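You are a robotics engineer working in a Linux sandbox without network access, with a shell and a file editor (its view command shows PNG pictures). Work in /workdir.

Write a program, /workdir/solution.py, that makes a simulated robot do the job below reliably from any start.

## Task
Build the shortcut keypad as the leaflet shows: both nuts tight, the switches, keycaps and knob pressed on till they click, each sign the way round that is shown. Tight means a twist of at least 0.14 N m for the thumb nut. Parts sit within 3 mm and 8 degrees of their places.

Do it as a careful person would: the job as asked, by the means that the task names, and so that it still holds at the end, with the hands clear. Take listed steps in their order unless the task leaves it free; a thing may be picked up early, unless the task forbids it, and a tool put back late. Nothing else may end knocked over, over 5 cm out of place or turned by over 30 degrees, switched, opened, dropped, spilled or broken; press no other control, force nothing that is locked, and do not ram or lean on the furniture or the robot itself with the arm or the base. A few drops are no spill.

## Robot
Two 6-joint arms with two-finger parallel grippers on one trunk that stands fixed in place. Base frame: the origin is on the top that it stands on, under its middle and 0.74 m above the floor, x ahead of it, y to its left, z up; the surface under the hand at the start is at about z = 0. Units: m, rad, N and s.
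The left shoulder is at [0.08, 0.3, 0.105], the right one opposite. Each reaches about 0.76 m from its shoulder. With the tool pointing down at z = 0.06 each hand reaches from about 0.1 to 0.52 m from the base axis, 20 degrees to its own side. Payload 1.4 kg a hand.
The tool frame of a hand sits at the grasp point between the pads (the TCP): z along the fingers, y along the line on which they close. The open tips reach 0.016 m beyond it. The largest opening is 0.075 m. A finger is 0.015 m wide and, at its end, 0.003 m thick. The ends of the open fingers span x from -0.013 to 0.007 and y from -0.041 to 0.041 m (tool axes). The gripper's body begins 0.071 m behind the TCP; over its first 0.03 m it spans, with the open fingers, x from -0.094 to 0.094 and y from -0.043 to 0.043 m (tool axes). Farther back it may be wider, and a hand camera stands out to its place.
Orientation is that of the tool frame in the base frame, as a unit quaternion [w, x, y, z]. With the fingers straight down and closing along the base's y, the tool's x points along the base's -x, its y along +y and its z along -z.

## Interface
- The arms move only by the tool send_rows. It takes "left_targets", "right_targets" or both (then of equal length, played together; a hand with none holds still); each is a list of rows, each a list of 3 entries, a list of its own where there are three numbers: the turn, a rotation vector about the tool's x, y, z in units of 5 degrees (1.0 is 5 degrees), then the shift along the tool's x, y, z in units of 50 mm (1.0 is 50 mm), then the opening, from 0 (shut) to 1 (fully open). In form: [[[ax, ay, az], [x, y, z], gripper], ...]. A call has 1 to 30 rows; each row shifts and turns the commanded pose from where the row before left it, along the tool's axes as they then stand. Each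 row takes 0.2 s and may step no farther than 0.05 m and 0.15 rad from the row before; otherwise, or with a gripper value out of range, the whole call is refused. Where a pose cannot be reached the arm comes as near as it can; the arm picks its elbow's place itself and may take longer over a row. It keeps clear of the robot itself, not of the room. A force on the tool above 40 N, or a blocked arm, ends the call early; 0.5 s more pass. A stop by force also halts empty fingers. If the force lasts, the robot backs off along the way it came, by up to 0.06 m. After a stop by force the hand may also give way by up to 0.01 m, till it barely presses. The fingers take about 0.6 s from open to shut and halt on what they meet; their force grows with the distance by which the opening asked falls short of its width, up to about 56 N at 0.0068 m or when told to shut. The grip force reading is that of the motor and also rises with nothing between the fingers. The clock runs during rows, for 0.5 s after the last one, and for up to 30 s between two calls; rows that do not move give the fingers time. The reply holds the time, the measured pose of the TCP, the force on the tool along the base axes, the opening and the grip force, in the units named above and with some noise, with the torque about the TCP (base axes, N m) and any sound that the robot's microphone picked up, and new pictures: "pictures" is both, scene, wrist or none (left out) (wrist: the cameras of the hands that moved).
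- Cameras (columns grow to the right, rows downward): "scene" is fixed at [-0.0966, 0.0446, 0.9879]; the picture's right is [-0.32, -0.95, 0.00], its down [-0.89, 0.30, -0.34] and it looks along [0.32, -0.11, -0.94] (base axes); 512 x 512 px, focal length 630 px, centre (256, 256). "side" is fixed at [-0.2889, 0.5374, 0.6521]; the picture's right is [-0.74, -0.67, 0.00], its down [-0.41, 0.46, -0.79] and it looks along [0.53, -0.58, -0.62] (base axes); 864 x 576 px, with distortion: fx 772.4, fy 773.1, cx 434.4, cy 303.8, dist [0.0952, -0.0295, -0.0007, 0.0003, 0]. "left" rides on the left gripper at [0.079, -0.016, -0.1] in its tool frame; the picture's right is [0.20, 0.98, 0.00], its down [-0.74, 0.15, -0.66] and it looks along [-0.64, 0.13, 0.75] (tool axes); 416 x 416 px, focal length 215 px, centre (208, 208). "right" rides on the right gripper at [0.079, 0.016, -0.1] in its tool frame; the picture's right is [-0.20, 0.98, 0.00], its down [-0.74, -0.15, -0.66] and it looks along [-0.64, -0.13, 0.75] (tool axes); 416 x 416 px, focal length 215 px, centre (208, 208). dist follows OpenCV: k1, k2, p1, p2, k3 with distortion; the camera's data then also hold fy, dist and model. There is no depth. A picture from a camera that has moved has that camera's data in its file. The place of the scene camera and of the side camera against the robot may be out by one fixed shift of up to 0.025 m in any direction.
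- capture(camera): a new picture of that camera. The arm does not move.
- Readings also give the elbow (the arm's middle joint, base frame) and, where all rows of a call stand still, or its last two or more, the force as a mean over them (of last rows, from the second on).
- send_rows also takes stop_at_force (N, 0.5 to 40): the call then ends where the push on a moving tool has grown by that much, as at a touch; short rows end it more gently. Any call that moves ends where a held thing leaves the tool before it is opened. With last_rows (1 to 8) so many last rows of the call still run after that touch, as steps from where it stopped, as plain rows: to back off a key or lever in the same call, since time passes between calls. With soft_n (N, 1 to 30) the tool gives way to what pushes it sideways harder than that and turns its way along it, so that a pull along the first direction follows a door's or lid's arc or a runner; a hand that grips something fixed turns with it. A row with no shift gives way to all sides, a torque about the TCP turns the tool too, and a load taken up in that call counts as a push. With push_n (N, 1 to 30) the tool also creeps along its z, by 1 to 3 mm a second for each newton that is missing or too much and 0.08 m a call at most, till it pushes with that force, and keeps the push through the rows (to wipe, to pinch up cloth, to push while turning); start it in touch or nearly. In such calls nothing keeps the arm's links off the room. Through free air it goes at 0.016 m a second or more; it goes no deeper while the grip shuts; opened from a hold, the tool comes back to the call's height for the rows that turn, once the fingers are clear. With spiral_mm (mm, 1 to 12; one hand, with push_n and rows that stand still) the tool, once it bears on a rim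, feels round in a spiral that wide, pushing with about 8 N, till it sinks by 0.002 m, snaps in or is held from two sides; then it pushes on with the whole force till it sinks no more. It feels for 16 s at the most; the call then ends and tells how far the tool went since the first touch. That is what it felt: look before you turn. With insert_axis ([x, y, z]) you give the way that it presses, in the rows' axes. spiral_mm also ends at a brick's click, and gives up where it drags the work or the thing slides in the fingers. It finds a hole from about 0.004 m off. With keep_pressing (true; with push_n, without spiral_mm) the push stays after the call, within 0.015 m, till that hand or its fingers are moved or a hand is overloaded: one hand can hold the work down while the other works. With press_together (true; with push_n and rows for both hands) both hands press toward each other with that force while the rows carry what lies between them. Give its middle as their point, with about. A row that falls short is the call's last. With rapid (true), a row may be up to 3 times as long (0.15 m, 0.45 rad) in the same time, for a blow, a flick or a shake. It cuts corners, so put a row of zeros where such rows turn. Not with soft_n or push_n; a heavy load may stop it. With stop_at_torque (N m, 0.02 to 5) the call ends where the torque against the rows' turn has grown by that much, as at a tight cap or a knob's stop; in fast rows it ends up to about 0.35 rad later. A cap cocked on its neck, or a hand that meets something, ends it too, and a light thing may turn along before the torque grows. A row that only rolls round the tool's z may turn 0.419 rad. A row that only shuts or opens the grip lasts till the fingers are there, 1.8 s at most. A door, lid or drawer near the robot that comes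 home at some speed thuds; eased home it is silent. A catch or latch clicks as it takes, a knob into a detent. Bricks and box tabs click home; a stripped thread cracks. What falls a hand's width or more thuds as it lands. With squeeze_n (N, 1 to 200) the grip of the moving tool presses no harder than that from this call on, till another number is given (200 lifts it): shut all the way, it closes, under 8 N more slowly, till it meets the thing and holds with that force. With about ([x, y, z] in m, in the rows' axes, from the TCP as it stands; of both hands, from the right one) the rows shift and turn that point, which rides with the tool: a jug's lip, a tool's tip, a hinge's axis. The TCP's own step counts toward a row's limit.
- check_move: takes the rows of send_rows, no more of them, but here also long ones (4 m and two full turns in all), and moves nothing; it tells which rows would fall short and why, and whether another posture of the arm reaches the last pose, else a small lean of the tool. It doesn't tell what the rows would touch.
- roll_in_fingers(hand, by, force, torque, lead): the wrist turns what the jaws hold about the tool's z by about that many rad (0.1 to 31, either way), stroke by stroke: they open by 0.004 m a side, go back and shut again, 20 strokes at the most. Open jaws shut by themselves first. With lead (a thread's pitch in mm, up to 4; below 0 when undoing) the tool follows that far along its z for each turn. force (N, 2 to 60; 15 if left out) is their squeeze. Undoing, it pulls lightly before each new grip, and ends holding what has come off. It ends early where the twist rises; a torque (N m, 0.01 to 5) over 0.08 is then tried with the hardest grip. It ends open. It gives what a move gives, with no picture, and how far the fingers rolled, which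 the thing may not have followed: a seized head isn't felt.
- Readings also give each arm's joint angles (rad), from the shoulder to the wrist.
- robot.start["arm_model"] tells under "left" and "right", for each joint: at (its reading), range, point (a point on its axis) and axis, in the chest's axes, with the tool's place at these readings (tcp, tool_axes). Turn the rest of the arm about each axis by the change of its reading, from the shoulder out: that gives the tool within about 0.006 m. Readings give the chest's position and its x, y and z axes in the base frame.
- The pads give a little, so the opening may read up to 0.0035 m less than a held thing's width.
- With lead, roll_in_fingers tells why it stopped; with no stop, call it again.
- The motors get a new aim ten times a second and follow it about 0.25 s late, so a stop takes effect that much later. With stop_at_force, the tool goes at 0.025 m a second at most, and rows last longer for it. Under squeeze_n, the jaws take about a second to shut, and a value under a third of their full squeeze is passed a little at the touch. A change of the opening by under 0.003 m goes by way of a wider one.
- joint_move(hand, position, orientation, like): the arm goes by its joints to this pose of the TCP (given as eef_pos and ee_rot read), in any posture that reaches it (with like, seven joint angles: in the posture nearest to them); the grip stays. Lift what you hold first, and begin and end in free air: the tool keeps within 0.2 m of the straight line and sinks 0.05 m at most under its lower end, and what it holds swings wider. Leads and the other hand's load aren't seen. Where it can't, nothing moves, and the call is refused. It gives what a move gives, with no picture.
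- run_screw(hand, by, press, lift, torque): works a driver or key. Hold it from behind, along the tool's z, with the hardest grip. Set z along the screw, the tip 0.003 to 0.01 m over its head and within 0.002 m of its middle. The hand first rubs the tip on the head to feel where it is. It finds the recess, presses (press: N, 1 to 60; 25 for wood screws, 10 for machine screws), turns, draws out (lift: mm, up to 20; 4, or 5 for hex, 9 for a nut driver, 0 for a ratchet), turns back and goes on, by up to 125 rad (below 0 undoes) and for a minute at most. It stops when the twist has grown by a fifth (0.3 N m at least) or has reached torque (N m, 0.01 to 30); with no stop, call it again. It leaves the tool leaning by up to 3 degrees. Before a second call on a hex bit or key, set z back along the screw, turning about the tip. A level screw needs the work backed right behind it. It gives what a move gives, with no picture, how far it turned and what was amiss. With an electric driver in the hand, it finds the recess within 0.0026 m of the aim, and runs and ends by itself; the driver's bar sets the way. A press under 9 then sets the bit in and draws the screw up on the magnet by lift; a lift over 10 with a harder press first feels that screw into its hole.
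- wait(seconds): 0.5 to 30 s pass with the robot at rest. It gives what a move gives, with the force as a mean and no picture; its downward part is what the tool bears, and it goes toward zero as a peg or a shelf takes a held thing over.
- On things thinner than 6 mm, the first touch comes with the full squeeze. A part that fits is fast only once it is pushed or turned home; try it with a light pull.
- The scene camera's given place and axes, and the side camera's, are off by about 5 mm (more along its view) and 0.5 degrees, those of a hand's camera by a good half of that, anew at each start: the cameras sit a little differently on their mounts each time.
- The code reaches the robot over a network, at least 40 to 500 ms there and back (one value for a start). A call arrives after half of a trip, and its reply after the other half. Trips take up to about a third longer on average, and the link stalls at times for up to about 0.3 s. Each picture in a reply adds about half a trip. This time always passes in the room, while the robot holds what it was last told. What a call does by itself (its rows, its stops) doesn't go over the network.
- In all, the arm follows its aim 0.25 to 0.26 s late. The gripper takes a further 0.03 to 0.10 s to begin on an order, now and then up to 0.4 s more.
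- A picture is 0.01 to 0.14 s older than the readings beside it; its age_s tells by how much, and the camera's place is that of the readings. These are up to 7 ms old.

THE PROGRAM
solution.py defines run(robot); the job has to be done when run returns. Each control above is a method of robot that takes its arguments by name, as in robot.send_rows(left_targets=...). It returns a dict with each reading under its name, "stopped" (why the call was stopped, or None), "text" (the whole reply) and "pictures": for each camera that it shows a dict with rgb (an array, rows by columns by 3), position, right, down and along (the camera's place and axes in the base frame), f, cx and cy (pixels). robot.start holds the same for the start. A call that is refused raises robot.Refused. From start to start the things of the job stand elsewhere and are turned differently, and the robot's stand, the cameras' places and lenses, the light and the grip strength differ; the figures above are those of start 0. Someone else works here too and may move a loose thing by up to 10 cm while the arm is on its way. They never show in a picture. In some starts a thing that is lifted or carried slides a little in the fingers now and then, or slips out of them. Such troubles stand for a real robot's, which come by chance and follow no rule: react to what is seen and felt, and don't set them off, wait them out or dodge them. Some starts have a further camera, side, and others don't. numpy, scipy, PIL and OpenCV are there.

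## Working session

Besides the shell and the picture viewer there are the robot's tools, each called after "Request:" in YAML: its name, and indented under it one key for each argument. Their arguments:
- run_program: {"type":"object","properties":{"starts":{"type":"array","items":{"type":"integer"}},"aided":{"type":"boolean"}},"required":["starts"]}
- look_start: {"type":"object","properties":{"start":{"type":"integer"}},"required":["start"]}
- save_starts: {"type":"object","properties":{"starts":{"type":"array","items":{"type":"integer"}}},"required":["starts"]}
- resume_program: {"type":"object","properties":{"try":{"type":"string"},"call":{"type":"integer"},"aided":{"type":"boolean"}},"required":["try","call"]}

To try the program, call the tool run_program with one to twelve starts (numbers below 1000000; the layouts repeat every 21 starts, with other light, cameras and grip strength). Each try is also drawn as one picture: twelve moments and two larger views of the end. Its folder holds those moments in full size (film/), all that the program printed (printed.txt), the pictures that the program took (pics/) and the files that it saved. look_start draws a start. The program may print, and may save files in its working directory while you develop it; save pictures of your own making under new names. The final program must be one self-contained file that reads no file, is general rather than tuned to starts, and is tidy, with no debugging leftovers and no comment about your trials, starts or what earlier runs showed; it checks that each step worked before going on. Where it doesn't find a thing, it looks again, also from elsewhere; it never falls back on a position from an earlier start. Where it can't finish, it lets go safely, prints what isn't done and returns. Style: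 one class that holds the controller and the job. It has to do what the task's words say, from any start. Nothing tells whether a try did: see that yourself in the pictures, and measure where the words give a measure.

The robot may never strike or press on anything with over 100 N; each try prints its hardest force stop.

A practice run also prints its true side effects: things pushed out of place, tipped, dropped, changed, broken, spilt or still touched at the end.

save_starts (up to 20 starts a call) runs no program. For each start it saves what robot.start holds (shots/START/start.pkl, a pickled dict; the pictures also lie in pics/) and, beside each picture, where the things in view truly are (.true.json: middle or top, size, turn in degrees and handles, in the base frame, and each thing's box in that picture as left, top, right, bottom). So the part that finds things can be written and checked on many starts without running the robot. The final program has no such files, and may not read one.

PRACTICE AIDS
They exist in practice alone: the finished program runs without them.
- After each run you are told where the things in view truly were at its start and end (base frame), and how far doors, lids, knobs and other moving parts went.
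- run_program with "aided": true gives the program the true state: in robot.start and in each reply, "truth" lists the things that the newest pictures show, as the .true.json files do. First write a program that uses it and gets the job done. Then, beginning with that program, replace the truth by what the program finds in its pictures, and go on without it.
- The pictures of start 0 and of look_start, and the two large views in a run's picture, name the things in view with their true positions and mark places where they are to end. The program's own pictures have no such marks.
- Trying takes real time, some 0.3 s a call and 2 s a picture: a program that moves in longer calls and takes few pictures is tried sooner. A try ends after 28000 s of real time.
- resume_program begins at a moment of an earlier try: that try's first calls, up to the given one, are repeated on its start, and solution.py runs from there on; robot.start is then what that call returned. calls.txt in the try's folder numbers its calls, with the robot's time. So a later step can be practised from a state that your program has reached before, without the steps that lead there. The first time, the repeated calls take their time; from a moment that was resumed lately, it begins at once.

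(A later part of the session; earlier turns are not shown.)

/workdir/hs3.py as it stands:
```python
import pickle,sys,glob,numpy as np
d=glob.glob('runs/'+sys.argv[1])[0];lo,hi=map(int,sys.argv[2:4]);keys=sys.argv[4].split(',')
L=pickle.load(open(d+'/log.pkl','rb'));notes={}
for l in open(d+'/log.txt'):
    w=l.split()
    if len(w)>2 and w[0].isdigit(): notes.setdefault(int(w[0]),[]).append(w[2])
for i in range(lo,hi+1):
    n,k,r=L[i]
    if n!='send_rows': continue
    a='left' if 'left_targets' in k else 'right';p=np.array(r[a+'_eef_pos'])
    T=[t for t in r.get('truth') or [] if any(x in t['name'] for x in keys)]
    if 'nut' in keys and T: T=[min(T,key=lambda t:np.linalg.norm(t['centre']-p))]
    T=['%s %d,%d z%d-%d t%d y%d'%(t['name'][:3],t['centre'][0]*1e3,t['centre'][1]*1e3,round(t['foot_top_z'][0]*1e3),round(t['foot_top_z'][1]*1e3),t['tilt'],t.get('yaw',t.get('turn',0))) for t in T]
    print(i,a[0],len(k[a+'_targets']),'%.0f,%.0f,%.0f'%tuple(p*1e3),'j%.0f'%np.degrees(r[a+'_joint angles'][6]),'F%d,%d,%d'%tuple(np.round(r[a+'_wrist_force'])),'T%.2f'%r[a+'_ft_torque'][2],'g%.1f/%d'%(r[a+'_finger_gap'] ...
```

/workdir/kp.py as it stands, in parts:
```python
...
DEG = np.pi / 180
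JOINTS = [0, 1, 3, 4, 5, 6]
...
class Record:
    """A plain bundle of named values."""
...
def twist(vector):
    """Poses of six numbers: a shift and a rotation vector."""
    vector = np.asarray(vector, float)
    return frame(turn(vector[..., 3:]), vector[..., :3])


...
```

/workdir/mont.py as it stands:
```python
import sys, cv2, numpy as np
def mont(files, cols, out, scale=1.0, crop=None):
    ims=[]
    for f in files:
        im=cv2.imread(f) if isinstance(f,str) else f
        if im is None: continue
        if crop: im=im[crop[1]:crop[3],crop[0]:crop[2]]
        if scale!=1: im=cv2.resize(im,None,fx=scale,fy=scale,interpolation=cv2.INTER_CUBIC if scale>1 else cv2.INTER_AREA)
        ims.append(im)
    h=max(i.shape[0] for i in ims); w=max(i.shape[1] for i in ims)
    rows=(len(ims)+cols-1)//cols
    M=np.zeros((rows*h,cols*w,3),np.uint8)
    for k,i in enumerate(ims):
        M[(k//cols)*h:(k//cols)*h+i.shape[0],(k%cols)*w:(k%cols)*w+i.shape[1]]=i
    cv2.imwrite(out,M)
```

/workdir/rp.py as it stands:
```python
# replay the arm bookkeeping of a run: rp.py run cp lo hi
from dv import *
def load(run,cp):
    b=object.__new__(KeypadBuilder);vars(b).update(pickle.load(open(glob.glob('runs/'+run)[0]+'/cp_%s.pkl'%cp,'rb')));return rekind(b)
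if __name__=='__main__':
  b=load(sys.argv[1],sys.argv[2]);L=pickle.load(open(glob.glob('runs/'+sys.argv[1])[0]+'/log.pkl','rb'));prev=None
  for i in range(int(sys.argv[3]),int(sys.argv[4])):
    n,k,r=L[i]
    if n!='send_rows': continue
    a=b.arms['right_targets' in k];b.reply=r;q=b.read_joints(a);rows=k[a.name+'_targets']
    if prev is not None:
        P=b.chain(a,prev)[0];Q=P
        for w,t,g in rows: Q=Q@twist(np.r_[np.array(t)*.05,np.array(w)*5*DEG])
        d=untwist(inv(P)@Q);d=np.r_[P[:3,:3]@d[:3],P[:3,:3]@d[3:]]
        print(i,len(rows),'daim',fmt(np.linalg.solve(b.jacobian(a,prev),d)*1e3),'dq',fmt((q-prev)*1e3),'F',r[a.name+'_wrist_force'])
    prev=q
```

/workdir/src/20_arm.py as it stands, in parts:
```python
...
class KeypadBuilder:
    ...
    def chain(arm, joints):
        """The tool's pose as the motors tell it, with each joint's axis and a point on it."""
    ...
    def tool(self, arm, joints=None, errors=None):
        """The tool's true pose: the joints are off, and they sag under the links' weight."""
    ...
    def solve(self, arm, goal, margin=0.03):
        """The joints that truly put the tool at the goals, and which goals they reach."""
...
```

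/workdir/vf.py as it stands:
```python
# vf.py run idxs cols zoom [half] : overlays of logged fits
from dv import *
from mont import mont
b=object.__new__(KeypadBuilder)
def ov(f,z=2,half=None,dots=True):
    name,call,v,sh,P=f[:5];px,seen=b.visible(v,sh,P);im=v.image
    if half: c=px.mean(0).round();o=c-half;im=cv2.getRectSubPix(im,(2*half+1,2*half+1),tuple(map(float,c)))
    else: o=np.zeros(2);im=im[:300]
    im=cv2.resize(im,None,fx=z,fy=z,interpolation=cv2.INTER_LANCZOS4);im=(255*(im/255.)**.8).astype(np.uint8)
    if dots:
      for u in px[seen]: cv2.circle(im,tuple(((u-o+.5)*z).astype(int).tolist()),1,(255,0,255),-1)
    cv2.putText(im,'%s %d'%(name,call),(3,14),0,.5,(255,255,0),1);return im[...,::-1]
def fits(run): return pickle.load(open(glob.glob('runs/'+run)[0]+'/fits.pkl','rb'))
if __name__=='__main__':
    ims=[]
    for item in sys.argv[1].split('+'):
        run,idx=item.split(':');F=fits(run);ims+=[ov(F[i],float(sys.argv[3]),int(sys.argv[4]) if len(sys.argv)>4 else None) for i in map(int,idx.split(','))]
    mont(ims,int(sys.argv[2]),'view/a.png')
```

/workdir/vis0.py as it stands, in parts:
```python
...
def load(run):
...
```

```bash
cd /workdir; awk '$1>=930 && $1<=1146' runs/061_start148/log.txt | grep -v trim | sed 's/-0\.0\b/0/g' | cut -c1-135 | grep -vE "keypad 0|descend" | head -50; python hs3.py 061_start148 948 958 orange,blue | cut -c1-220
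```

```text
930 1176s left ['snap'] | z32-43 t0
930 1176s checkpoint orange keycap
932 1176s plan orange keycap True right True 3.1 0.00 2 [123.4 -106.5]
939 1188s confirm orange keycap 0.55 [-0.8 -1.9 -0.6] 0 #85 | z0-11 t0
944 1194s felt 3.3 0.00 5.7 [-1.5 1.1]
946 1196s before 0.52 [0.8 0.2 1.5 -0.1 -0.2 0.7] #86
947 1198s gap 17.0 [-0.8 -0.3 -1.5] | z0-11 t0
950 1203s load 0.46 [-0.5 0.1 -1.6 -0.1 -0.3 -0.2] #87 | z51-62 t1
953 1208s aligned [1.9 -0.7 5.6 -0.4 -1.6 -0.1] | z41-53 t1
954 1209s sunk [-0.2 -0.3 -3.7 0.2 0.8 -0.1] 7.2 | z32-44 t2
954 1209s eased [-0.2 -0.3 0.1 0.2 0.8 -0.1] tool [0.2 -0.3] ['snap', 'pop'] | z32-44 t2
956 1212s left ['snap', 'pop'] | z32-43 t0
956 1212s make_fast 1 1
965 1222s pressed orange keycap 6 ['snap', 'pop']
974 1232s pressed teal keycap 6 ['snap', 'pop']
983 1243s pressed brown switch 6 ['snap', 'pop']
994 1256s pressed green switch 6 ['snap', 'pop']
1004 1268s pressed yellow switch 6 ['snap', 'pop']
1014 1279s pressed orange keycap 6 ['snap', 'pop']
1017 1281s plan orange keycap True right True 2.2 0.00 2 [124.1 -106.7]
1027 1295s pull 18.0 0.00 [0.5 0.1 0.3 -0.3 -0.3 16.0] 0.30 -0.26
1028 1296s pull 18.0 3.0 [-0.4 0.2 0.4 -0.2 -0.1 16.1] -0.20 -0.29
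1029 1297s pull 18.0 6.0 [-0.2 -0.3 4.4 0.0 0.2 17.6] -0.10 0.00
1037 1309s make_fast 1 1
1045 1324s pressed blue switch 6 ['snap', 'pop', 'pop', 'snap']
1048 1325s plan orange keycap True right True 2.2 0.00 2 [123.6 -106.4]
1055 1337s confirm orange keycap 0.55 [-1.4 0.7 -0.6] 0 #99 | z0-11 t0
1060 1342s felt 3.2 0.00 4.9 [-1.2 -2.3]
1064 1347s before 0.52 [-1.0 0.1 -0.8 -0.3 0 1.2] #100
1065 1349s gap 16.4 [2.8 -1.3 2.1] | z0-11 t1
1068 1354s load 0.48 [-0.5 -0.1 -0.2 0.3 -0.2 0.4] #101 | z51-63 t2
1075 1362s aligned [1.4 -0.5 4.2 -0.3 -1.6 -0.6] | z39-51 t1
1076 1363s sunk [-0.9 0.1 -3.4 0.2 0.6 -0.8] 7.0 | z32-44 t2
1076 1363s eased [-0.9 0.1 0.4 0.2 0.6 -0.8] tool [0.9 0.1] ['snap'] | z32-44 t2
1078 1366s left ['snap', 'pop'] | z32-43 t0
1078 1366s make_fast 1 1
1087 1377s pressed orange keycap 6 ['snap', 'pop']
1096 1387s pressed teal keycap 6 ['snap', 'pop']
1105 1398s pressed brown switch 6 ['snap', 'pop']
1114 1408s pressed green switch 6 ['snap', 'pop']
1123 1419s pressed yellow switch 6 ['snap', 'pop']
1132 1429s pressed orange keycap 6 ['snap', 'pop']
1135 1430s plan orange keycap True right True 2.2 0.00 2 [123.9 -106.9]
1144 1443s pull 18.0 0.00 [0.3 0.5 0.6 0 0.2 17.5] 0.90 -0.03
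948 r 2 439,-285,47 j-67 F0,1,-1 T0.01 g17.0/33   blu 111,-106 z20-35 t0 y-177;ora 440,-281 z29-41 t1 y76 
950 r 18 113,-109,71 j-14 F1,-1,1 T0.05 g17.0/34   blu 111,-106 z20-35 t0 y-177;ora 112,-104 z51-62 t1 y92 load,keypad
951 r 1 113,-110,71 j-14 F0,-1,0 T0.02 g17.7/6   blu 111,-106 z20-35 t0 y-177;ora 112,-105 z50-62 t1 y92 
952 r 2 113,-110,62 j-14 F0,1,0 T-0.01 g17.7/6   blu 111,-106 z20-35 t0 y-177;ora 112,-105 z41-53 t1 y93 keypad,trim
953 r 1 113,-109,62 j-14 F1,1,1 T-0.04 g17.7/6   blu 111,-106 z20-35 t0 y-177;ora 112,-104 z41-53 t1 y93 trim,aligned
954 r 4 113,-110,53 j-14 F0,0,-1 T0.00 g17.9/7 snap, pop  blu 112,-106 z20-36 t2 y-177;ora 112,-105 z32-44 t2 y93 descend,sunk,eased
955 r 1 113,-110,53 j-14 F0,0,0 T0.04 g39.9/0   blu 112,-106 z20-35 t0 y-177;ora 112,-106 z32-43 t0 y92 
956 r 2 113,-111,76 j-15 F0,1,0 T0.01 g39.9/0   blu 112,-106 z20-35 t0 y-177;ora 112,-106 z32-43 t0 y92 left,make_fast
```

```bash
cd /workdir; cat > y2.py <<'EOF'
import pickle,glob,sys,re,numpy as np
for d in sorted(glob.glob('runs/059*')+glob.glob('runs/061*')):
    try: L=pickle.load(open(d+'/log.pkl','rb'))
    except Exception: continue
    out=[]
    for i,(n,k,r) in enumerate(L):
        if n=='send_rows' and k.get('squeeze_n',99)<8:
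            a='left' if 'left_targets' in k else 'right'
            p=[x for x in L[:i] if x[0]=='send_rows'][-1][2]
            j=next((j for j in range(i,min(i+60,len(L))) if 'snap' in (L[j][2].get('heard') or '')),None)
            if j is None: continue
            q=[x for x in L[:j] if x[0]=='send_rows'][-1][2];s=L[j][2]
            pop=any('pop' in (L[m][2].get('heard') or '') for m in range(j,j+3))
            out.append('%d:%.0f>%.0f(%.1f>%.1f)Fz%.0f%s'%(k['squeeze_n'],q[a+'_finger_force'],s[a+'_finger_force'],q[a+'_finger_gap']*1e3,s[a+'_finger_gap']*1e3,s[a+'_wrist_force'][2],'POP'*pop))
    print(d[5:],*out[:7])
EOF
python y2.py
```

```text
059_start130 3:6>6(17.7>17.7)Fz4 6:8>8(17.3>17.4)Fz2 3:6>6(17.6>17.6)Fz4
059_start132 3:6>7(17.4>17.4)Fz3 6:9>9(17.8>17.8)Fz2 3:6>7(17.9>17.9)Fz4 6:8>8(17.7>17.7)Fz0
059_start136 3:6>7(17.7>17.7)Fz0 6:8>8(17.6>17.6)Fz1 3:7>6(17.6>17.1)Fz-1 6:8>8(17.8>17.8)Fz1
059_start137
059_start139 6:9>9(17.7>17.7)Fz4 3:7>8(17.5>17.5)Fz1 6:9>9(17.8>17.8)Fz3 3:7>8(17.8>17.8)Fz4
059_start140 3:7>7(17.5>17.5)Fz3 6:8>8(17.2>17.2)Fz2 3:6>7(17.7>17.7)Fz6POP
059_start141 6:7>8(17.3>17.3)Fz-1 3:6>7(17.8>17.5)Fz4 6:8>8(17.6>17.6)Fz4 3:6>7(17.3>17.3)Fz2
059_start142 3:6>6(17.8>17.6)Fz1 6:8>9(17.4>17.4)Fz2 3:6>6(17.7>17.7)Fz3 6:8>8(17.5>17.5)Fz3
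059_start143 6:9>9(17.9>17.9)Fz-1 3:8>8(17.7>17.7)Fz1 6:9>9(17.7>17.7)Fz2 3:7>8(17.6>17.6)Fz5
059_start144 3:6>7(17.4>17.4)Fz2 6:8>8(17.8>17.8)Fz4 3:6>6(17.6>17.6)Fz2 6:8>8(17.7>17.7)Fz4
059_start145 6:9>8(17.9>17.9)Fz4 3:6>5(17.8>17.6)Fz2
059_start146 3:6>4(17.6>17.6)Fz3 6:9>9(17.6>17.6)Fz-0 3:6>6(17.8>17.8)Fz3 6:8>8(17.7>17.7)Fz4
061_start130 4:6>6(17.8>17.8)Fz1 4:6>6(17.6>17.6)Fz4 4:6>6(17.5>17.5)Fz0 4:6>6(17.3>17.3)Fz1 4:6>5(17.7>17.7)Fz2
061_start137 4:6>6(17.7>17.7)Fz1 4:6>6(17.6>17.6)Fz4 4:6>7(17.2>17.2)Fz4 4:6>6(17.7>17.7)Fz-1 4:6>6(17.7>17.7)Fz3 4:8>8(17.3>17.3)Fz3
061_start145
061_start147 4:6>7(17.7>17.7)Fz0 4:6>7(17.5>17.5)Fz3 4:6>6(17.9>17.9)Fz-1 4:8>8(17.4>17.4)Fz1 4:6>6(17.5>17.5)Fz1
061_start148 4:7>6(17.8>17.9)Fz4 4:6>7(17.7>17.9)Fz-1POP 4:7>7(17.0>17.0)Fz-2POP
061_start149 4:6>6(17.7>17.7)Fz0 4:6>6(17.7>17.7)Fz4 4:6>6(17.8>17.5)Fz-0 4:6>5(17.7>17.7)Fz1 4:6>6(17.5>17.8)Fz3
061_start150 4:6>7(17.7>17.7)Fz2 4:7>7(18.0>17.9)Fz3 4:7>7(17.6>17.6)Fz2 4:7>6(17.6>17.6)Fz-0 4:6>7(17.9>17.9)Fz-1 4:6>6(17.6>17.6)Fz3
061_start154 4:6>6(17.6>17.6)Fz0 4:6>6(17.7>17.7)Fz1 4:6>6(17.7>17.5)Fz-1 4:6>5(17.9>17.9)Fz4 4:6>6(17.9>17.9)Fz3 4:6>6(18.0>18.0)Fz2
061_start155 4:6>6(17.5>17.5)Fz1 4:6>6(17.8>17.6)Fz0 4:6>6(17.8>17.8)Fz-0 4:6>6(17.7>17.7)Fz3 4:8>6(17.5>17.7)Fz2
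061_start156 4:6>6(17.8>17.8)Fz0 4:6>6(17.9>17.9)Fz4 4:8>8(17.2>17.2)Fz1 4:8>8(17.7>17.7)Fz1 4:8>8(17.7>17.7)Fz1 4:4>5(18.2>18.3)Fz7
061_start159 4:7>6(17.9>18.0)Fz3 4:6>7(17.7>17.7)Fz1 4:7>7(17.6>17.6)Fz-1 4:7>7(17.6>17.9)Fz-1 4:7>6(17.7>17.7)Fz3 4:7>7(17.6>17.6)Fz2
```

```bash
cd /workdir; sed -n '/checkpoint brown/,$p' runs/061_start145/log.txt | grep -vE "trim|descend" | sed 's/-0\.0\b/0/g' | cut -c1-150; echo; sed -n '/checkpoint red/,/checkpoint green/p' runs/061_start147/log.txt | grep -vE "trim|descend|keypad 0" | sed 's/-0\.0\b/0/g' | cut -c1-150 | head -52
```

```text
572 879s checkpoint brown switch
574 879s plan brown switch True left False 10.4 2.5 2 [320.0 40.0]
576 885s confirm brown switch 0.34 [1.0 1.5 0.0] 0 #64 | z0-16 t0
581 890s felt -1.7 0.00 6.5 [-3.6 -1.8]
584 894s before 0.46 [0.9 -1.5 0.4 -0.1 0.1 -1.2] #65
585 896s gap 14.6 [-0.9 0.4 -0.3] | z0-16 t0
588 901s MISHAP the brown switch slipped out of the fingers ['snap'] | z0-16 t0 [398.0 78.0]
602 925s located brown switch 0.41 [386.7 70.1 -0.2] 0 | z0-16 t0
605 926s plan brown switch True right True 7.5 0.00 2 [228.0 -109.8]
607 929s keypad 0.43 [2.1 -1.0 -0.6 -0.2 -0.4 0.1] #66
613 940s confirm brown switch 0.04 [6.1 -0.9 -0.1] 0 #67 | z0-16 t0
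618 942s short? ['row 1 (row 1: joint 4 at its end (1 is at the shoulder); short by 0.009 m and 0.0 rad)']
625 954s short? ['row 22 (row 22: the arm would meet the other arm; short by 0.006 m and 0.0 rad)']
636 966s short? ['row 3 (row 3: joint 4 at its end (1 is at the shoulder); short by 0.031 m and 0.035 rad)']
637 966s short? ['row 1 (row 1: joint 4 at its end (1 is at the shoulder); short by 0.009 m and 0.052 rad)']
637 966s located brown switch 0.38 [378.9 69.2 -0.3] 0 | z0-16 t0
643 971s short? ['row 3 (row 3: joint 4 at its end (1 is at the shoulder); short by 0.031 m and 0.017 rad)']
1388 971s STUCK no hand can reach the brown switch
1388 971s FAILED

650 840s checkpoint red switch
658 847s plan red switch True left False 10.8 1.0 6 [380.0 80.0]
660 852s confirm red switch 0.46 [3.3 -0.7 -0.3] 0 #60 | z0-16 t0
665 856s short? ["row 1 (row 1: the arm would meet the robot's body; short by 0.003 m and 0.0 rad)"]
666 857s short? ["row 1 (row 1: the arm would meet the robot's body; short by 0.003 m and 0.0 rad)"]
667 858s short? ["row 1 (row 1: the arm would meet the robot's body; short by 0.004 m and 0.0 rad)"]
668 858s short? ["row 1 (row 1: the arm would meet the robot's body; short by 0.003 m and 0.0 rad)"]
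668 858s felt -3.5 12.0 3.7 [-2.7 -4.4]
669 859s short? ["row 1 (row 1: the arm would meet the robot's body; short by 0.005 m and 0.0 rad)"]
670 860s short? ["row 1 (row 1: the arm would meet the robot's body; short by 0.008 m and 0.07 rad)"]
671 861s short? ["row 1 (row 1: the arm would meet the robot's body; short by 0.005 m and 0.087 rad)"]
672 862s short? ["row 1 (row 1: the arm would meet the robot's body; short by 0.005 m and 0.087 rad)"]
673 862s short? ["row 1 (row 1: the arm would meet the robot's body; short by 0.005 m and 0.087 rad)"]
674 863s short? ["row 1 (row 1: the arm would meet the robot's body; short by 0.006 m and 0.087 rad)"]
675 864s short? ["row 1 (row 1: the arm would meet the robot's body; short by 0.006 m and 0.087 rad)"]
676 865s short? ["row 1 (row 1: the arm would meet the robot's body; short by 0.006 m and 0.087 rad)"]
677 866s short? ["row 1 (row 1: the arm would meet the robot's body; short by 0.005 m and 0.087 rad)"]
678 866s short? ["row 1 (row 1: the arm would meet the robot's body; short by 0.006 m and 0.087 rad)"]
679 867s short? ["row 1 (row 1: the arm would meet the robot's body; short by 0.006 m and 0.087 rad)"]
680 868s before 0.45 [-4.8 -4.8 2.3 0.9 -0.1 -0.6] #61
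681 869s short? ["row 1 (row 1: the arm would meet the robot's body; short by 0.006 m and 0.087 rad)"]
682 870s short? ["row 1 (row 1: the arm would meet the robot's body; short by 0.006 m and 0.087 rad)"]
683 870s short? ["row 1 (row 1: the arm would meet the robot's body; short by 0.006 m and 0.087 rad)"]
684 871s short? ["row 1 (row 1: the arm would meet the robot's body; short by 0.007 m and 0.087 rad)"]
685 872s short? ["row 1 (row 1: the arm would meet the robot's body; short by 0.006 m and 0.087 rad)"]
686 873s short? ["row 1 (row 1: the arm would meet the robot's body; short by 0.006 m and 0.087 rad)"]
687 873s short? ["row 1 (row 1: the arm would meet the robot's body; short by 0.007 m and 0.087 rad)"]
688 874s short? ["row 1 (row 1: the arm would meet the robot's body; short by 0.006 m and 0.087 rad)"]
689 875s short? ["row 1 (row 1: the arm would meet the robot's body; short by 0.006 m and 0.087 rad)"]
690 876s short? ["row 1 (row 1: the arm would meet the robot's body; short by 0.007 m and 0.087 rad)"]
691 877s before 0.44 [-4.6 -4.9 2.0 0.8 -0.1 -1.1] #62
692 878s short? ["row 1 (row 1: the arm would meet the robot's body; short by 0.006 m and 0.087 rad)"]
693 878s short? ["row 1 (row 1: the arm would meet the robot's body; short by 0.006 m and 0.087 rad)"]
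694 879s short? ["row 1 (row 1: the arm would meet the robot's body; short by 0.006 m and 0.087 rad)"]
695 880s short? ["row 1 (row 1: the arm would meet the robot's body; short by 0.006 m and 0.087 rad)"]
696 881s short? ["row 1 (row 1: the arm would meet the robot's body; short by 0.006 m and 0.087 rad)"]
697 881s short? ["row 1 (row 1: the arm would meet the robot's body; short by 0.006 m and 0.087 rad)"]
698 882s short? ["row 1 (row 1: the arm would meet the robot's body; short by 0.006 m and 0.087 rad)"]
699 883s short? ["row 1 (row 1: the arm would meet the robot's body; short by 0.006 m and 0.087 rad)"]
700 884s short? ["row 1 (row 1: the arm would meet the robot's body; short by 0.006 m and 0.087 rad)"]
701 884s short? ["row 1 (row 1: the arm would meet the robot's body; short by 0.006 m and 0.087 rad)"]
702 886s before 0.43 [-4.3 -4.9 1.8 0.9 -0.1 -0.8] #63
702 886s MISHAP the red switch is not between the fingers ['snap'] | z0-16 t0 [7.0 189.0]
714 901s located red switch 0.42 [3.0 193.4 0.0] 0 | z0-16 t0
716 901s plan red switch True left True 5.6 0.00 2 [211.0 50.8]
724 916s confirm red switch 0.46 [2.8 -0.4 -0.1] 0 #65 | z0-16 t0
730 921s short? ["row 1 (row 1: the arm would meet the robot's body; short by 0.004 m and 0.0 rad)"]
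731 922s short? ["row 1 (row 1: the arm would meet the robot's body; short by 0.004 m and 0.0 rad)"]
732 922s short? ["row 1 (row 1: the arm would meet the robot's body; short by 0.004 m and 0.0 rad)"]
732 922s felt -5.7 12.0 3.5 [-1.9 -4.7]
734 924s short? ["row 1 (row 1: the arm would meet the robot's body; short by 0.005 m and 0.017 rad)"]
735 925s short? ["row 1 (row 1: the arm would meet the robot's body; short by 0.003 m and 0.017 rad)"]
```

```bash
cd /workdir; cat > y3.py <<'EOF'
import pickle,sys,numpy as np
L=pickle.load(open('runs/%s/log.pkl'%sys.argv[1],'rb'))
for i in range(int(sys.argv[2]),int(sys.argv[3])):
    n,k,r=L[i];a='left' if 'left_targets' in k else 'right'
    if n=='check_move': print(i,'chk',a[0],len(k[a+'_targets']),r['text'][:150].replace('\n',' '))
    else: print(i,a[0],len(k[a+'_targets']),np.round(np.array(r[a+'_joint angles'])[[0,1,3,4,5,6]],2),np.round(np.array(r[a+'_eef_pos'])*1e3),k.get('pictures')[0],[v[:60] for q,v in r.items() if 'out of reach' in q])
EOF
python y3.py 061_start145 603 650; python - <<'EOF'
import pickle
L=pickle.load(open('/workdir/runs/061_start145/log.pkl','rb'));print(L[0][2]['arm_model']['left']['range'])
EOF
python vf.py '061_start145:64,67' 2 1.5
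```

```text
603 l 1 [-0.9  -0.1   1.7   1.4   1.57 -0.  ] [203. 481. 175.] n []
604 chk r 14 every row is in reach
605 chk r 14 every row is in reach
606 chk r 9 every row is in reach
607 r 8 [ 0.94  0.08  1.94  1.02  1.52 -0.59] [236. -86.  73.] w []
608 r 1 [ 0.95  0.08  2.01  0.92  1.52 -0.6 ] [236. -83.  55.] n []
609 r 1 [ 0.95  0.08  2.02  0.92  1.52 -0.6 ] [235. -84.  54.] n []
610 r 5 [ 0.95  0.12  2.01  0.92  1.52 -0.6 ] [234. -85.  43.] n []
611 r 3 [ 0.94  0.1   1.94  1.02  1.52 -0.6 ] [234. -86.  68.] n []
612 chk r 9 every row is in reach
613 r 25 [0.77 1.   0.54 1.35 1.51 1.51] [412. 116.  84.] w []
614 chk r 9 right hand would fall short: row 1, 2, 3, 4, 5, 6, 7, 8, 9 (row 1: joint 4 at its end (1 is at the shoulder); short by 0.01 m and 0.0 rad; no clear po
615 chk r 18 right hand would fall short: row 1, 2, 3, 4, 5, 6, 7, 8, 9, 10, 11, 12, 13, 14, 15, 16, 17, 18 (row 1: joint 4 at its end (1 is at the shoulder); shor
616 chk r 18 right hand would fall short: row 1, 2, 3, 4, 5, 6, 7, 8, 9, 10, 11, 12, 13, 14, 15, 16, 17, 18 (row 1: joint 4 at its end (1 is at the shoulder); shor
617 chk r 27 right hand would fall short: row 1, 2, 3, 4, 5, 6, 7, 8, 9, 10, 11, 12, 13, 14, 15, 16, 17, 18, 19, 20, 21, 22, 23, 24, 25, 26, 27 (row 1: joint 4 at 
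618 r 24 [0.77 1.04 0.46 1.3  1.51 1.51] [428. 132.  91.] n ['row 1 (row 1: joint 4 at its end (1 is at the shoulder); sho']
619 chk l 9 every row is in reach
620 l 28 [ 0.9   0.    1.8   1.31  2.   -1.8 ] [325. 142. 164.] w []
621 chk l 9 left hand would fall short: row 3, 4, 5, 6, 7, 8, 9 (row 3: the arm would meet the other arm; short by 0.003 m and 0.07 rad; no clear posture reaches 
622 chk l 18 left hand would fall short: row 15, 16, 17, 18 (row 15: the arm would meet the other arm; short by 0.016 m and 0.262 rad; no clear posture reaches the
623 chk l 18 left hand would fall short: row 14, 15, 16, 17, 18 (row 14: the arm would meet the other arm; short by 0.004 m and 0.0 rad; no clear posture reaches t
624 chk l 27 left hand would fall short: row 23, 24, 25, 26, 27 (row 23: the arm would meet the other arm; short by 0.004 m and 0.0 rad; no clear posture reaches t
625 l 25 [ 0.9   0.12  1.47  1.38  1.58 -0.  ] [244.  70. 177.] w ['row 22 (row 22: the arm would meet the other arm; short by 0']
626 chk l 9 every row is in reach
627 l 19 [ 0.5  -0.31  2.01  1.3   1.1   1.9 ] [213.  89. 185.] w []
628 chk l 9 every row is in reach
629 l 4 [ 0.29 -0.3   2.01  1.29  1.29  1.79] [259. 150. 164.] w []
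630 chk l 9 every row is in reach
631 l 11 [-0.91 -0.1   1.7   1.4   1.57 -0.  ] [203. 482. 175.] n []
632 chk r 9 right hand would fall short: row 2, 3, 4, 5, 6, 7, 8, 9 (row 2: joint 4 at its end (1 is at the shoulder); short by 0.024 m and 0.209 rad; no clear po
633 chk r 18 right hand would fall short: row 2, 3, 4, 5, 6, 7, 8, 9, 10, 11, 12, 13, 14, 15, 16, 17, 18 (row 2: joint 4 at its end (1 is at the shoulder); short b
634 chk r 18 right hand would fall short: row 2, 3, 4, 5, 6, 7, 8, 9, 10, 11, 12, 13, 14, 15, 16, 17, 18 (row 2: joint 4 at its end (1 is at the shoulder); short b
635 chk r 27 right hand would fall short: row 2, 3, 4, 5, 6, 7, 8, 9, 10, 11, 12, 13, 14, 15, 16, 17, 18, 19, 20, 21, 22, 23, 24, 25, 26, 27 (row 2: joint 4 at its
636 r 24 [0.78 1.04 0.44 1.29 1.52 1.51] [432. 137. 100.] n ['row 3 (row 3: joint 4 at its end (1 is at the shoulder); sho']
637 r 18 [0.78 1.01 0.5  1.34 1.52 1.45] [412. 121.  91.] w ['row 1 (row 1: joint 4 at its end (1 is at the shoulder); sho']
638 chk r 14 right hand would fall short: row 1, 2, 3, 4, 5, 6, 8 (row 1: joint 4 at its end (1 is at the shoulder); short by 0.08 m and 0.681 rad; another posture
639 chk r 9 right hand would fall short: row 2, 3, 4, 5, 6, 7, 8, 9 (row 2: joint 4 at its end (1 is at the shoulder); short by 0.088 m and 0.07 rad; no clear pos
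640 chk r 18 right hand would fall short: row 2, 3, 4, 5, 6, 7, 8, 9, 10, 11, 12, 13, 14, 15, 16, 17, 18 (row 2: joint 4 at its end (1 is at the shoulder); short b
641 chk r 18 right hand would fall short: row 2, 3, 4, 5, 6, 7, 8, 9, 10, 11, 12, 13, 14, 15, 16, 17, 18 (row 2: joint 4 at its end (1 is at the shoulder); short b
642 chk r 27 right hand would fall short: row 2, 3, 4, 5, 6, 7, 8, 9, 10, 11, 12, 13, 14, 15, 16, 17, 18, 19, 20, 21, 22, 23, 24, 25, 26, 27 (row 2: joint 4 at its
643 r 24 [0.78 0.98 0.53 1.36 1.51 1.45] [406. 116.  96.] n ['row 3 (row 3: joint 4 at its end (1 is at the shoulder); sho']
644 chk l 14 left hand would fall short: row 5, 6, 7, 8, 9, 10, 11, 12, 13, 14 (row 5: the arm would meet the other arm; short by 0.027 m and 0.017 rad; no clear p
645 chk l 14 left hand would fall short: row 4, 5, 6, 7, 8, 9, 10, 11, 12, 13, 14 (row 4: the arm would meet the other arm; short by 0.005 m and 0.0 rad; no clear 
646 chk l 14 left hand would fall short: row 5, 6, 7, 8, 9, 10, 11, 12, 13, 14 (row 5: the arm would meet the other arm; short by 0.009 m and 0.017 rad; no clear p
647 chk l 14 left hand would fall short: row 4, 5, 6, 7, 8, 9, 10, 11, 12, 13, 14 (row 4: the arm would meet the other arm; short by 0.006 m and 0.017 rad; no clea
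648 chk l 14 left hand would fall short: row 4, 5, 6, 7, 8, 9, 10, 11, 12, 13, 14 (row 4: the arm would meet the other arm; short by 0.006 m and 0.0 rad; no clear 
649 chk l 14 left hand would fall short: row 5, 6, 7, 8, 9, 10, 11, 12, 13, 14 (row 5: the arm would meet the other arm; short by 0.039 m and 0.07 rad; no clear po
[[-2.58309, 3.01942], [-1.53589, 2.05949], [0.0, 0.0], [0.03491, 3.05433], [-1.53589, 1.53589], [0.03491, 3.10669], [-2.05949, 2.05949]]
```

View /workdir/view/a.png

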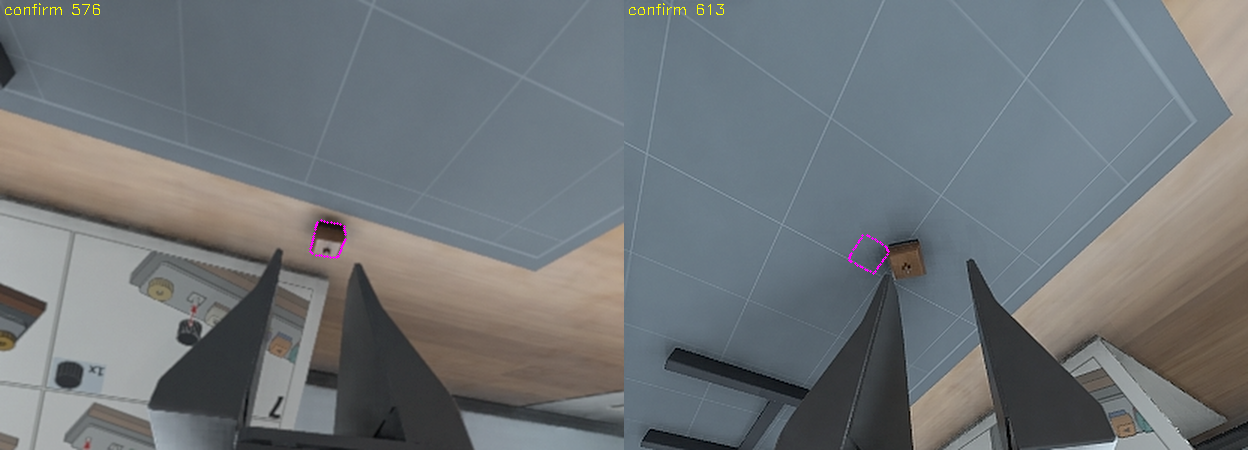

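```bash
cd /workdir; cat > y4.py <<'EOF'
from dv import *
from rp import load
L=pickle.load(open('runs/061_start145/log.pkl','rb'));b=load('061_start145','brown_switch');a=b.arms[1]
print(L[613][2]['text'][:700]);print(L[612][2]['clock'],L[613][2]['clock'])
q=np.array(L[611][2]['right_joint angles'])[JOINTS];P=b.chain(a,q)[0]
for r in L[613][1]['right_targets']:
    P=P@twist([*np.array(r[1])*.05,*np.array(r[0])*5*DEG]);print(P[:3,3]*1e3,np.round(P[:3,2]*100),end=' | ')
q=np.array(L[613][2]['right_joint angles'])[JOINTS];print('\n',b.chain(a,q)[0][:3,3]*1e3,b.tool(a,q)[:3,3]*1e3,b.tool(a,q)[:3,2]*100)
print(a.errors*1e3)
EOF
python y4.py
```

```text
clock: 939.9
left_eef_pos: [0.2029, 0.4817, 0.1753]
left_ee_rot: [0.063, -0.434, 0.898, 0.032]
left_wrist_force: [-0.1, -0.3, -0.2]
left_ft_torque: [-0.01, -0.02, 0.03]
left_finger_gap: 0.0309
left_finger_force: 0.1
left_joint angles: [-0.902, -0.099, 0.0, 1.703, 1.396, 1.573, -0.002]
left_elbow: [0.0566, 0.2947, 0.3656]
right_eef_pos: [0.4121, 0.116, 0.0835]
right_ee_rot: [0.026, 0.356, 0.925, 0.126]
right_wrist_force: [-2.9, -3.4, -2.0]
right_ft_torque: [0.16, -0.14, -0.02]
right_finger_gap: 0.0308
right_finger_force: 0.1
right_joint angles: [0.77, 1.004, 0.0, 0.538, 1.349, 1.513, 1.513]
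right_elbow: [0.2351, -0.1308, 0.2464]
right joints allow a turn about the tool's z of: [0.524, 0.0]
chTraceback (most recent call last):
  File "/workdir/y4.py", line 4, in <module>
    print(L[613][2]['text'][:700]);print(L[612][2]['clock'],L[613][2]['clock'])
                                         ~~~~~~~~~^^^^^^^^^
KeyError: 'clock'
```

```bash
cd /workdir; sed -i "s/^print(L\[613\].*/print(L[613][2]['text'][700:1200]);print(L[611][2]['clock'],L[613][2]['clock'])/" y4.py; python y4.py
```

```text
est position: [-0.0001, 0.0001, 0.105]
chest axes: [[1.0, 0.0, 0.0], [0.0, 1.0, 0.0], [0.0, 0.0, 1.0]]
934.0 939.9
[233.6 -86.8  84. ] [  -0.    9. -100.] | [233.6 -86.8  84. ] [  -0.    9. -100.] | [237.8 -78.2  85.1] [  1.  11. -99.] | [242.3 -69.   85.9] [  2.  12. -99.] | [247.1 -59.4  86.6] [  3.  13. -99.] | [252.3 -49.4  87.1] [  4.  15. -99.] | [258.  -38.9  87.6] [  5.  16. -99.] | [264.3 -28.2  88. ] [  6.  17. -98.] | [271.2 -17.3  88.4] [  7.  18. -98.] | [278.7  -6.1  88.7] [  8.  20. -98.] | [286.9   5.   89.1] [  9.  21. -97.] | [295.9  16.2  89.5] [ 11.  22. -97.] | [305.6  27.2  89.9] [ 12.  23. -97.] | [316.   38.1  90.3] [ 13.  24. -96.] | [327.2  48.6  90.9] [ 14.  25. -96.] | [339.1  58.7  91.4] [ 16.  26. -95.] | [351.6  68.2  92.1] [ 17.  27. -95.] | [364.8  77.2  92.7] [ 18.  28. -94.] | [378.6  85.5  93.4] [ 19.  29. -94.] | [392.9  93.   94.1] [ 21.  30. -93.] | [392.9  93.   94.1] [ 21.  30. -93.] | [396.1  97.   82.7] [ 15.  23. -96.] | [395.2  97.1  69.8] [  9.  16. -98.] | [390.2  93.   55.7] [   3.    9. -100.] | [390.2  93.   55.7] [   3.    9. -100.] | 
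 [412.1 115.9  83.2] [406.3  94.   70.7] [ 10.6  10.9 -98.8]
[[ -5.7   2.5  33.8  66.6  37.1   5.6]
 [  0.   -0.   -0.6  12.5  38.1   0. ]
 [  3.8  -0.8  -2.4  -5.5 -13.9   0. ]
 [ -0.2  -0.1   0.1  -1.4   4.1   0.3]]
```

```bash
cd /workdir; cat > y5.py <<'EOF'
from dv import *
from rp import load
np.set_printoptions(precision=2)
L=pickle.load(open('runs/061_start145/log.pkl','rb'));b=load('061_start145','brown_switch');a=b.arms[1]
z=Record(**{**vars(a),'errors':0*a.errors})
for c,p in((613,611),(614,613),(618,613)):
  q=np.array(L[p][2]['right_joint angles'])[JOINTS];P=b.chain(a,q)[0];print(c)
  for i,r in enumerate(L[c][1]['right_targets']):
    P=P@twist([*np.array(r[1])*.05,*np.array(r[0])*5*DEG])
    if (c==613 and i>16) or (c>613 and i<4): print(i+1,P[:3,3]*1e3,*b.solve(z,P))
print({k:v for k,v in L[613][2].items() if k not in('text','truth') and 'left' not in k})
print(L[614][2]['text'][:500])
EOF
python y5.py; ls runs/061_start145/pics | tail -12; sed -n 612,620p runs/061_start145/calls.txt
```

```text
613
18 [364.8   77.21  92.72] [0.78 0.58 1.26 0.97 1.5  1.28] True
19 [378.57  85.5   93.42] [0.77 0.61 1.22 0.96 1.5  1.4 ] True
20 [392.86  93.01  94.13] [0.76 0.64 1.18 0.96 1.49 1.52] True
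21 [392.86  93.01  94.13] [0.76 0.64 1.18 0.96 1.49 1.52] True
22 [396.11  96.98  82.73] [0.76 0.77 0.97 1.13 1.51 1.52] True
23 [395.25  97.06  69.76] [0.77 0.91 0.76 1.3  1.52 1.52] True
24 [390.17  93.01  55.66] [0.77 1.04 0.55 1.47 1.53 1.52] True
25 [390.17  93.01  55.66] [0.77 1.04 0.55 1.47 1.53 1.52] True
614
1 [410.97 117.01 104.18] [0.77 1.04 0.38 1.45 1.5  1.5 ] True
2 [466.43  17.25 126.74] [0.56 0.92 0.51 1.46 1.5  1.31] True
3 [493.34 -89.48 145.78] [0.35 0.78 0.68 1.45 1.51 1.12] True
4 [ 491.75 -194.69  160.93] [0.14 0.64 0.85 1.44 1.51 0.93] True
618
1 [410.97 117.01 104.18] [0.77 1.04 0.38 1.45 1.5  1.5 ] True
2 [410.97 117.01 104.18] [0.77 1.04 0.38 1.45 1.5  1.5 ] True
3 [397.87 102.29 127.11] [0.77 0.92 0.52 1.45 1.51 1.5 ] True
4 [382.14  85.   147.33] [0.77 0.79 0.66 1.44 1.51 1.5 ] True
{'stopped': None, 'clock': 939.9, 'right_eef_pos': [0.4121, 0.116, 0.0835], 'right_ee_rot': [0.026, 0.356, 0.925, 0.126], 'right_wrist_force': [-2.9, -3.4, -2.0], 'right_ft_torque': [0.16, -0.14, -0.02], 'right_finger_gap': 0.0308, 'right_finger_force': 0.1, 'right_joint angles': [0.77, 1.004, 0.0, 0.538, 1.349, 1.513, 1.513], 'right_elbow': [0.2351, -0.1308, 0.2464], "right joints allow a turn about the tool's z of": [0.524, 0.0], 'chest position': [-0.0001, 0.0001, 0.105], 'chest axes': [[1.0, 0.0, 0.0], [0.0, 1.0, 0.0], [0.0, 0.0, 1.0]]}
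right hand would fall short: row 1, 2, 3, 4, 5, 6, 7, 8, 9 (row 1: joint 4 at its end (1 is at the shoulder); short by 0.01 m and 0.0 rad; no clear posture reaches the last pose from here; it does with the tool turned by [-0.035, -0.262, 0.052] rad about the base axes)
664_right.json
664_right.png
671_left.json
671_left.png
676_left.json
676_left.png
679_left.json
679_left.png
681_left.json
681_left.png
689_right.json
689_right.png
612 934.2 s check_move
613 939.9 s send_rows
614 940.2 s check_move
615 940.4 s check_move
616 940.5 s check_move
617 940.7 s check_move
618 941.6 s send_rows
619 941.8 s check_move
620 948.0 s send_rows
```

```bash
cd /workdir; python hs3.py 061_start147 660 672 red | cut -c1-150; sed -n '/checkpoint red/,/checkpoint green/p' runs/061_start147/log.txt | grep -E "plan|felt|gap|MISH|located" | sed 's/-0\.0\b/0/g' | cut -c1-130; python vf.py '061_start147:60,61' 2 1.5; python - <<'EOF'
import pickle,glob,numpy as np
for d in sorted(glob.glob('/workdir/runs/059*')+glob.glob('/workdir/runs/061*')):
    try: L=pickle.load(open(d+'/log.pkl','rb'))
    except Exception: continue
    print(d[-3:],'%.2f'%min(r[a+'_joint angles'][3] for n,k,r in L if n=='send_rows' for a in('left','right')),end='; ')
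EOF
```

```text
660 l 21 -16,191,60 j68 F0,0,1 T-0.01 g30.5/0   red 7,189 z0-16 t0 y-52 confirm
662 l 1 -9,187,40 j66 F-1,0,1 T0.02 g30.5/0   red 7,189 z0-16 t0 y-52 trim
663 l 2 -10,180,26 j65 F0,0,1 T0.04 g30.5/0   red 7,189 z0-16 t0 y-52 
664 l 4 -11,180,24 j65 F-1,-1,2 T0.04 g30.2/0   red 7,189 z0-16 t0 y-52 
665 l 1 -11,180,24 j65 F-1,-2,2 T-0.03 g30.2/0   red 7,189 z0-16 t0 y-52 short?
666 l 5 -11,180,24 j65 F-1,-2,3 T0.00 g30.2/0   red 7,189 z0-16 t0 y-52 short?
667 l 6 -11,180,24 j65 F-1,-1,3 T0.02 g30.2/0   red 7,189 z0-16 t0 y-52 short?
668 l 7 -11,180,24 j65 F-2,-1,4 T-0.02 g30.2/0   red 7,189 z0-16 t0 y-52 short?,felt
669 l 1 -11,180,24 j65 F0,-1,0 T-0.05 g30.2/0   red 7,189 z0-16 t0 y-52 short?,trim
670 l 1 -11,180,24 j65 F-1,-1,2 T0.00 g30.2/0   red 7,189 z0-16 t0 y-52 short?,trim
671 l 1 -11,180,24 j65 F-1,-2,1 T-0.05 g30.2/0   red 7,189 z0-16 t0 y-52 short?,trim
672 l 1 -11,180,24 j65 F0,-2,1 T0.00 g30.2/0   red 7,189 z0-16 t0 y-52 short?,trim
658 847s plan red switch True left False 10.8 1.0 6 [380.0 80.0]
668 858s felt -3.5 12.0 3.7 [-2.7 -4.4]
702 886s MISHAP the red switch is not between the fingers ['snap'] | z0-16 t0 [7.0 189.0]
714 901s located red switch 0.42 [3.0 193.4 0.0] 0 | z0-16 t0
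716 901s plan red switch True left True 5.6 0.00 2 [211.0 50.8]
732 922s felt -5.7 12.0 3.5 [-1.9 -4.7]
740 930s MISHAP the red switch is not between the fingers ['snap'] | z0-16 t0 [7.0 189.0]
752 945s located red switch 0.37 [3.2 193.3 0] 0 | z0-16 t0
754 945s plan red switch True left True 5.9 0.00 2 [211.4 50.0]
771 970s felt -6.6 12.0 2.8 [-1.8 -3.0]
777 976s gap 2.9 [-0.3 0.9 1.3] | z0-17 t3
777 976s MISHAP the fingers missed the red switch ['snap'] | z0-17 t3 [8.0 190.0]
789 993s located red switch 0.32 [4.2 194.4 0.1] 0 | z0-16 t0
792 994s plan red switch True left True 9.6 4.0 2 [211.3 49.7]
807 1014s felt -6.7 12.0 2.2 [-3.0 -4.7]
814 1021s gap 2.8 [-0.1 -1.6 1.5] | z0-16 t1
814 1021s MISHAP the fingers missed the red switch ['snap'] | z0-16 t1 [9.0 191.0]
826 1037s located red switch 0.29 [5.4 195.1 0.0] 0 | z0-16 t0
851 1042s plan red switch True left False 12.2 2.2 22 [300.0 100.0]
858 1056s felt -0.63 0.00 8.4 [-7.2 -1.8]
892 1083s MISHAP the red switch is not between the fingers ['snap'] | z0-16 t0 [9.0 191.0]
904 1098s located red switch 0.25 [5.4 195.3 0.0] 0 | z0-16 t0
938 1103s plan red switch True left False 12.4 2.5 32 [380.0 80.0]
945 1116s felt -0.56 0.00 4.9 [0.2 2.2]
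949 1120s gap 20.0 [1.2 0.4 0.1] | z0-16 t0
958 1133s plan red switch True left True 3.7 0.00 2 [211.3 49.9]
967 1144s plan red switch True left True 3.8 0.00 2 [210.9 49.4]
980 1158s felt 1.9 0.00 6.4 [-2.8 1.9]
984 1163s gap 14.9 [1.2 0.5 0.3] | z0-16 t0
130 0.86; 132 0.85; 136 0.99; 137 0.54; 139 1.09; 140 0.91; 141 0.86; 142 0.97; 143 0.98; 144 0.69; 145 0.86; 146 0.91; 130 0.92; 137 0.81; 145 0.44; 147 1.06; 148 0.59; 149 0.90; 150 0.99; 154 0.95; 155 0.98; 156 0.63; 159 0.74; 
```

View /workdir/view/a.png

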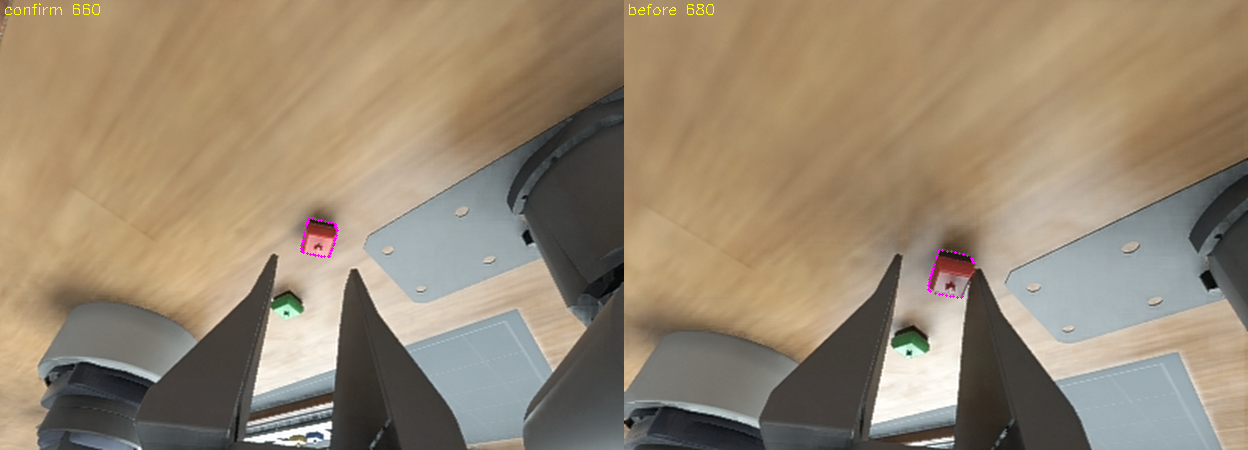

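```bash
cd /workdir; for s in 149 137 155 150; do echo "== $s"; grep -vE "trim|descend|keypad 0" runs/061_start$s/log.txt | awk '/short\?/{n++; if(n>1) next} !/short\?/{n=0} {print}' | grep -m1 -B7 -A2 MISHAP | sed 's/-0\.0\b/0/g' | cut -c1-130; done; echo; sed -n '/checkpoint first/,/checkpoint second/p' runs/061_start148/log.txt | grep -E "stroke|draw|window" | cut -c1-100 | awk 'NR%4==1' | head -20
```

```text
== 149
736 1165s eased [-0.5 0.0 0.1 0.3 0.9 -0.4] tool [0.5 0.0] ['snap'] | z32-44 t1
738 1168s left ['snap'] | z32-43 t0
738 1168s checkpoint orange keycap
742 1173s plan orange keycap True right True 3.9 0.00 2 [244.3 -55.8]
750 1190s confirm orange keycap 0.53 [0.3 -1.9 0.1] 0 #86 | z0-11 t0
754 1194s felt -1.9 0.00 8.5 [-0.2 -0.8]
756 1196s before 0.14 [2.8 1.2 0.6 -0.3 -0.2 3.1] #87
756 1196s MISHAP the orange keycap is not between the fingers ['snap'] | z0-11 t0 [239.0 -287.0]
829 1320s located orange keycap 0.51 [236.6 -283.3 -0.1] 0 | z0-11 t0
831 1320s plan orange keycap True right True 3.2 0.00 2 [243.7 -55.5]
== 137
598 912s checkpoint green switch
604 919s plan green switch True right False 10.2 1.2 4 [300.0 20.0]
607 928s confirm green switch 0.45 [2.1 0.7 -0.2] 0 #61 | z0-16 t0
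614 935s felt -0.92 0.00 6.8 [1.2 -6.9]
618 939s before 0.41 [2.2 7.2 -0.8 -1.9 -0.6 2.6] #62
619 940s before 0.40 [2.5 7.3 -1.0 -1.9 -0.6 3.1] #63
620 941s before 0.39 [2.7 7.2 -1.2 -1.9 -0.5 2.6] #64
620 941s MISHAP the green switch is not between the fingers ['snap'] | z0-16 t0 [104.0 175.0]
635 969s located green switch 0.38 [101.5 172.5 -0.2] 0 | z0-16 t0
640 969s plan green switch True left False 10.3 1.0 5 [300.0 20.0]
== 155
67 167s plan plate True right True 3.5 0.00 2 [256.6 -98.7]
71 176s studs [0.0 0.0 0.2 0 -0.1 0.0] -3.1 #13
71 176s studs [0.1 0 -0.1 0 0.0 0] #14
73 179s confirm plate 0.74 [0.6 1.3 -1.4] 0 #15 | z10-14 t0
83 190s before 0.77 [-1.3 -0.3 -5.0 0.5 0.3 -0.2] #16
84 191s before 0.76 [-1.3 -0.3 -4.8 0.5 0.3 -0.2] #17
85 193s before 0.76 [-1.3 -0.3 -4.8 0.4 0.3 -0.2] #18
85 193s MISHAP the plate is not between the fingers [] | z10-14 t0 [444.0 -81.0]
101 229s located plate 0.81 [447.5 -85.0 6.4] 0 | z10-14 t0
103 229s plan plate True right True 4.5 1.3 2 [256.2 -98.3]
== 150
783 1284s checkpoint pink keycap
785 1284s plan pink keycap True left False 7.7 1.2 2 [360.0 100.0]
787 1291s confirm pink keycap 0.55 [1.6 2.1 0] 0 #95 | z0-11 t0
791 1296s short? ["row 3 (row 3: the arm would meet the robot's body; short by 0.003 m and 0.0 rad)"]
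795 1301s felt -3.0 12.0 0.80 [0.3 0.2]
797 1303s before 0.60 [-0.9 1.3 0.7 0.1 0.0 0.4] #96
798 1305s gap 0.00 [0.3 -0.2 -0.5] | z0-11 t0
798 1305s MISHAP the fingers missed the pink keycap ['snap'] | z0-11 t0 [67.0 -76.0]
813 1339s located pink keycap 0.50 [62.8 -76.4 -0.2] 0 | z0-11 t0
818 1345s plan pink keycap True left True 2.6 0.00 2 [217.9 -23.0]

166 268s window right 14 14.8
190 303s stroke 0.73 21.3 7.0 False
206 325s stroke 1.4 21.3 2.0 False
222 346s stroke 2.2 20.2 3.0 False
238 369s stroke 2.9 21.4 -3.0 False
254 391s stroke 3.6 20.1 1.0 False
270 414s stroke 4.4 20.5 3.0 False
286 436s stroke 5.1 21.5 -2.0 False
302 458s stroke 5.8 19.9 -1.0 False
```

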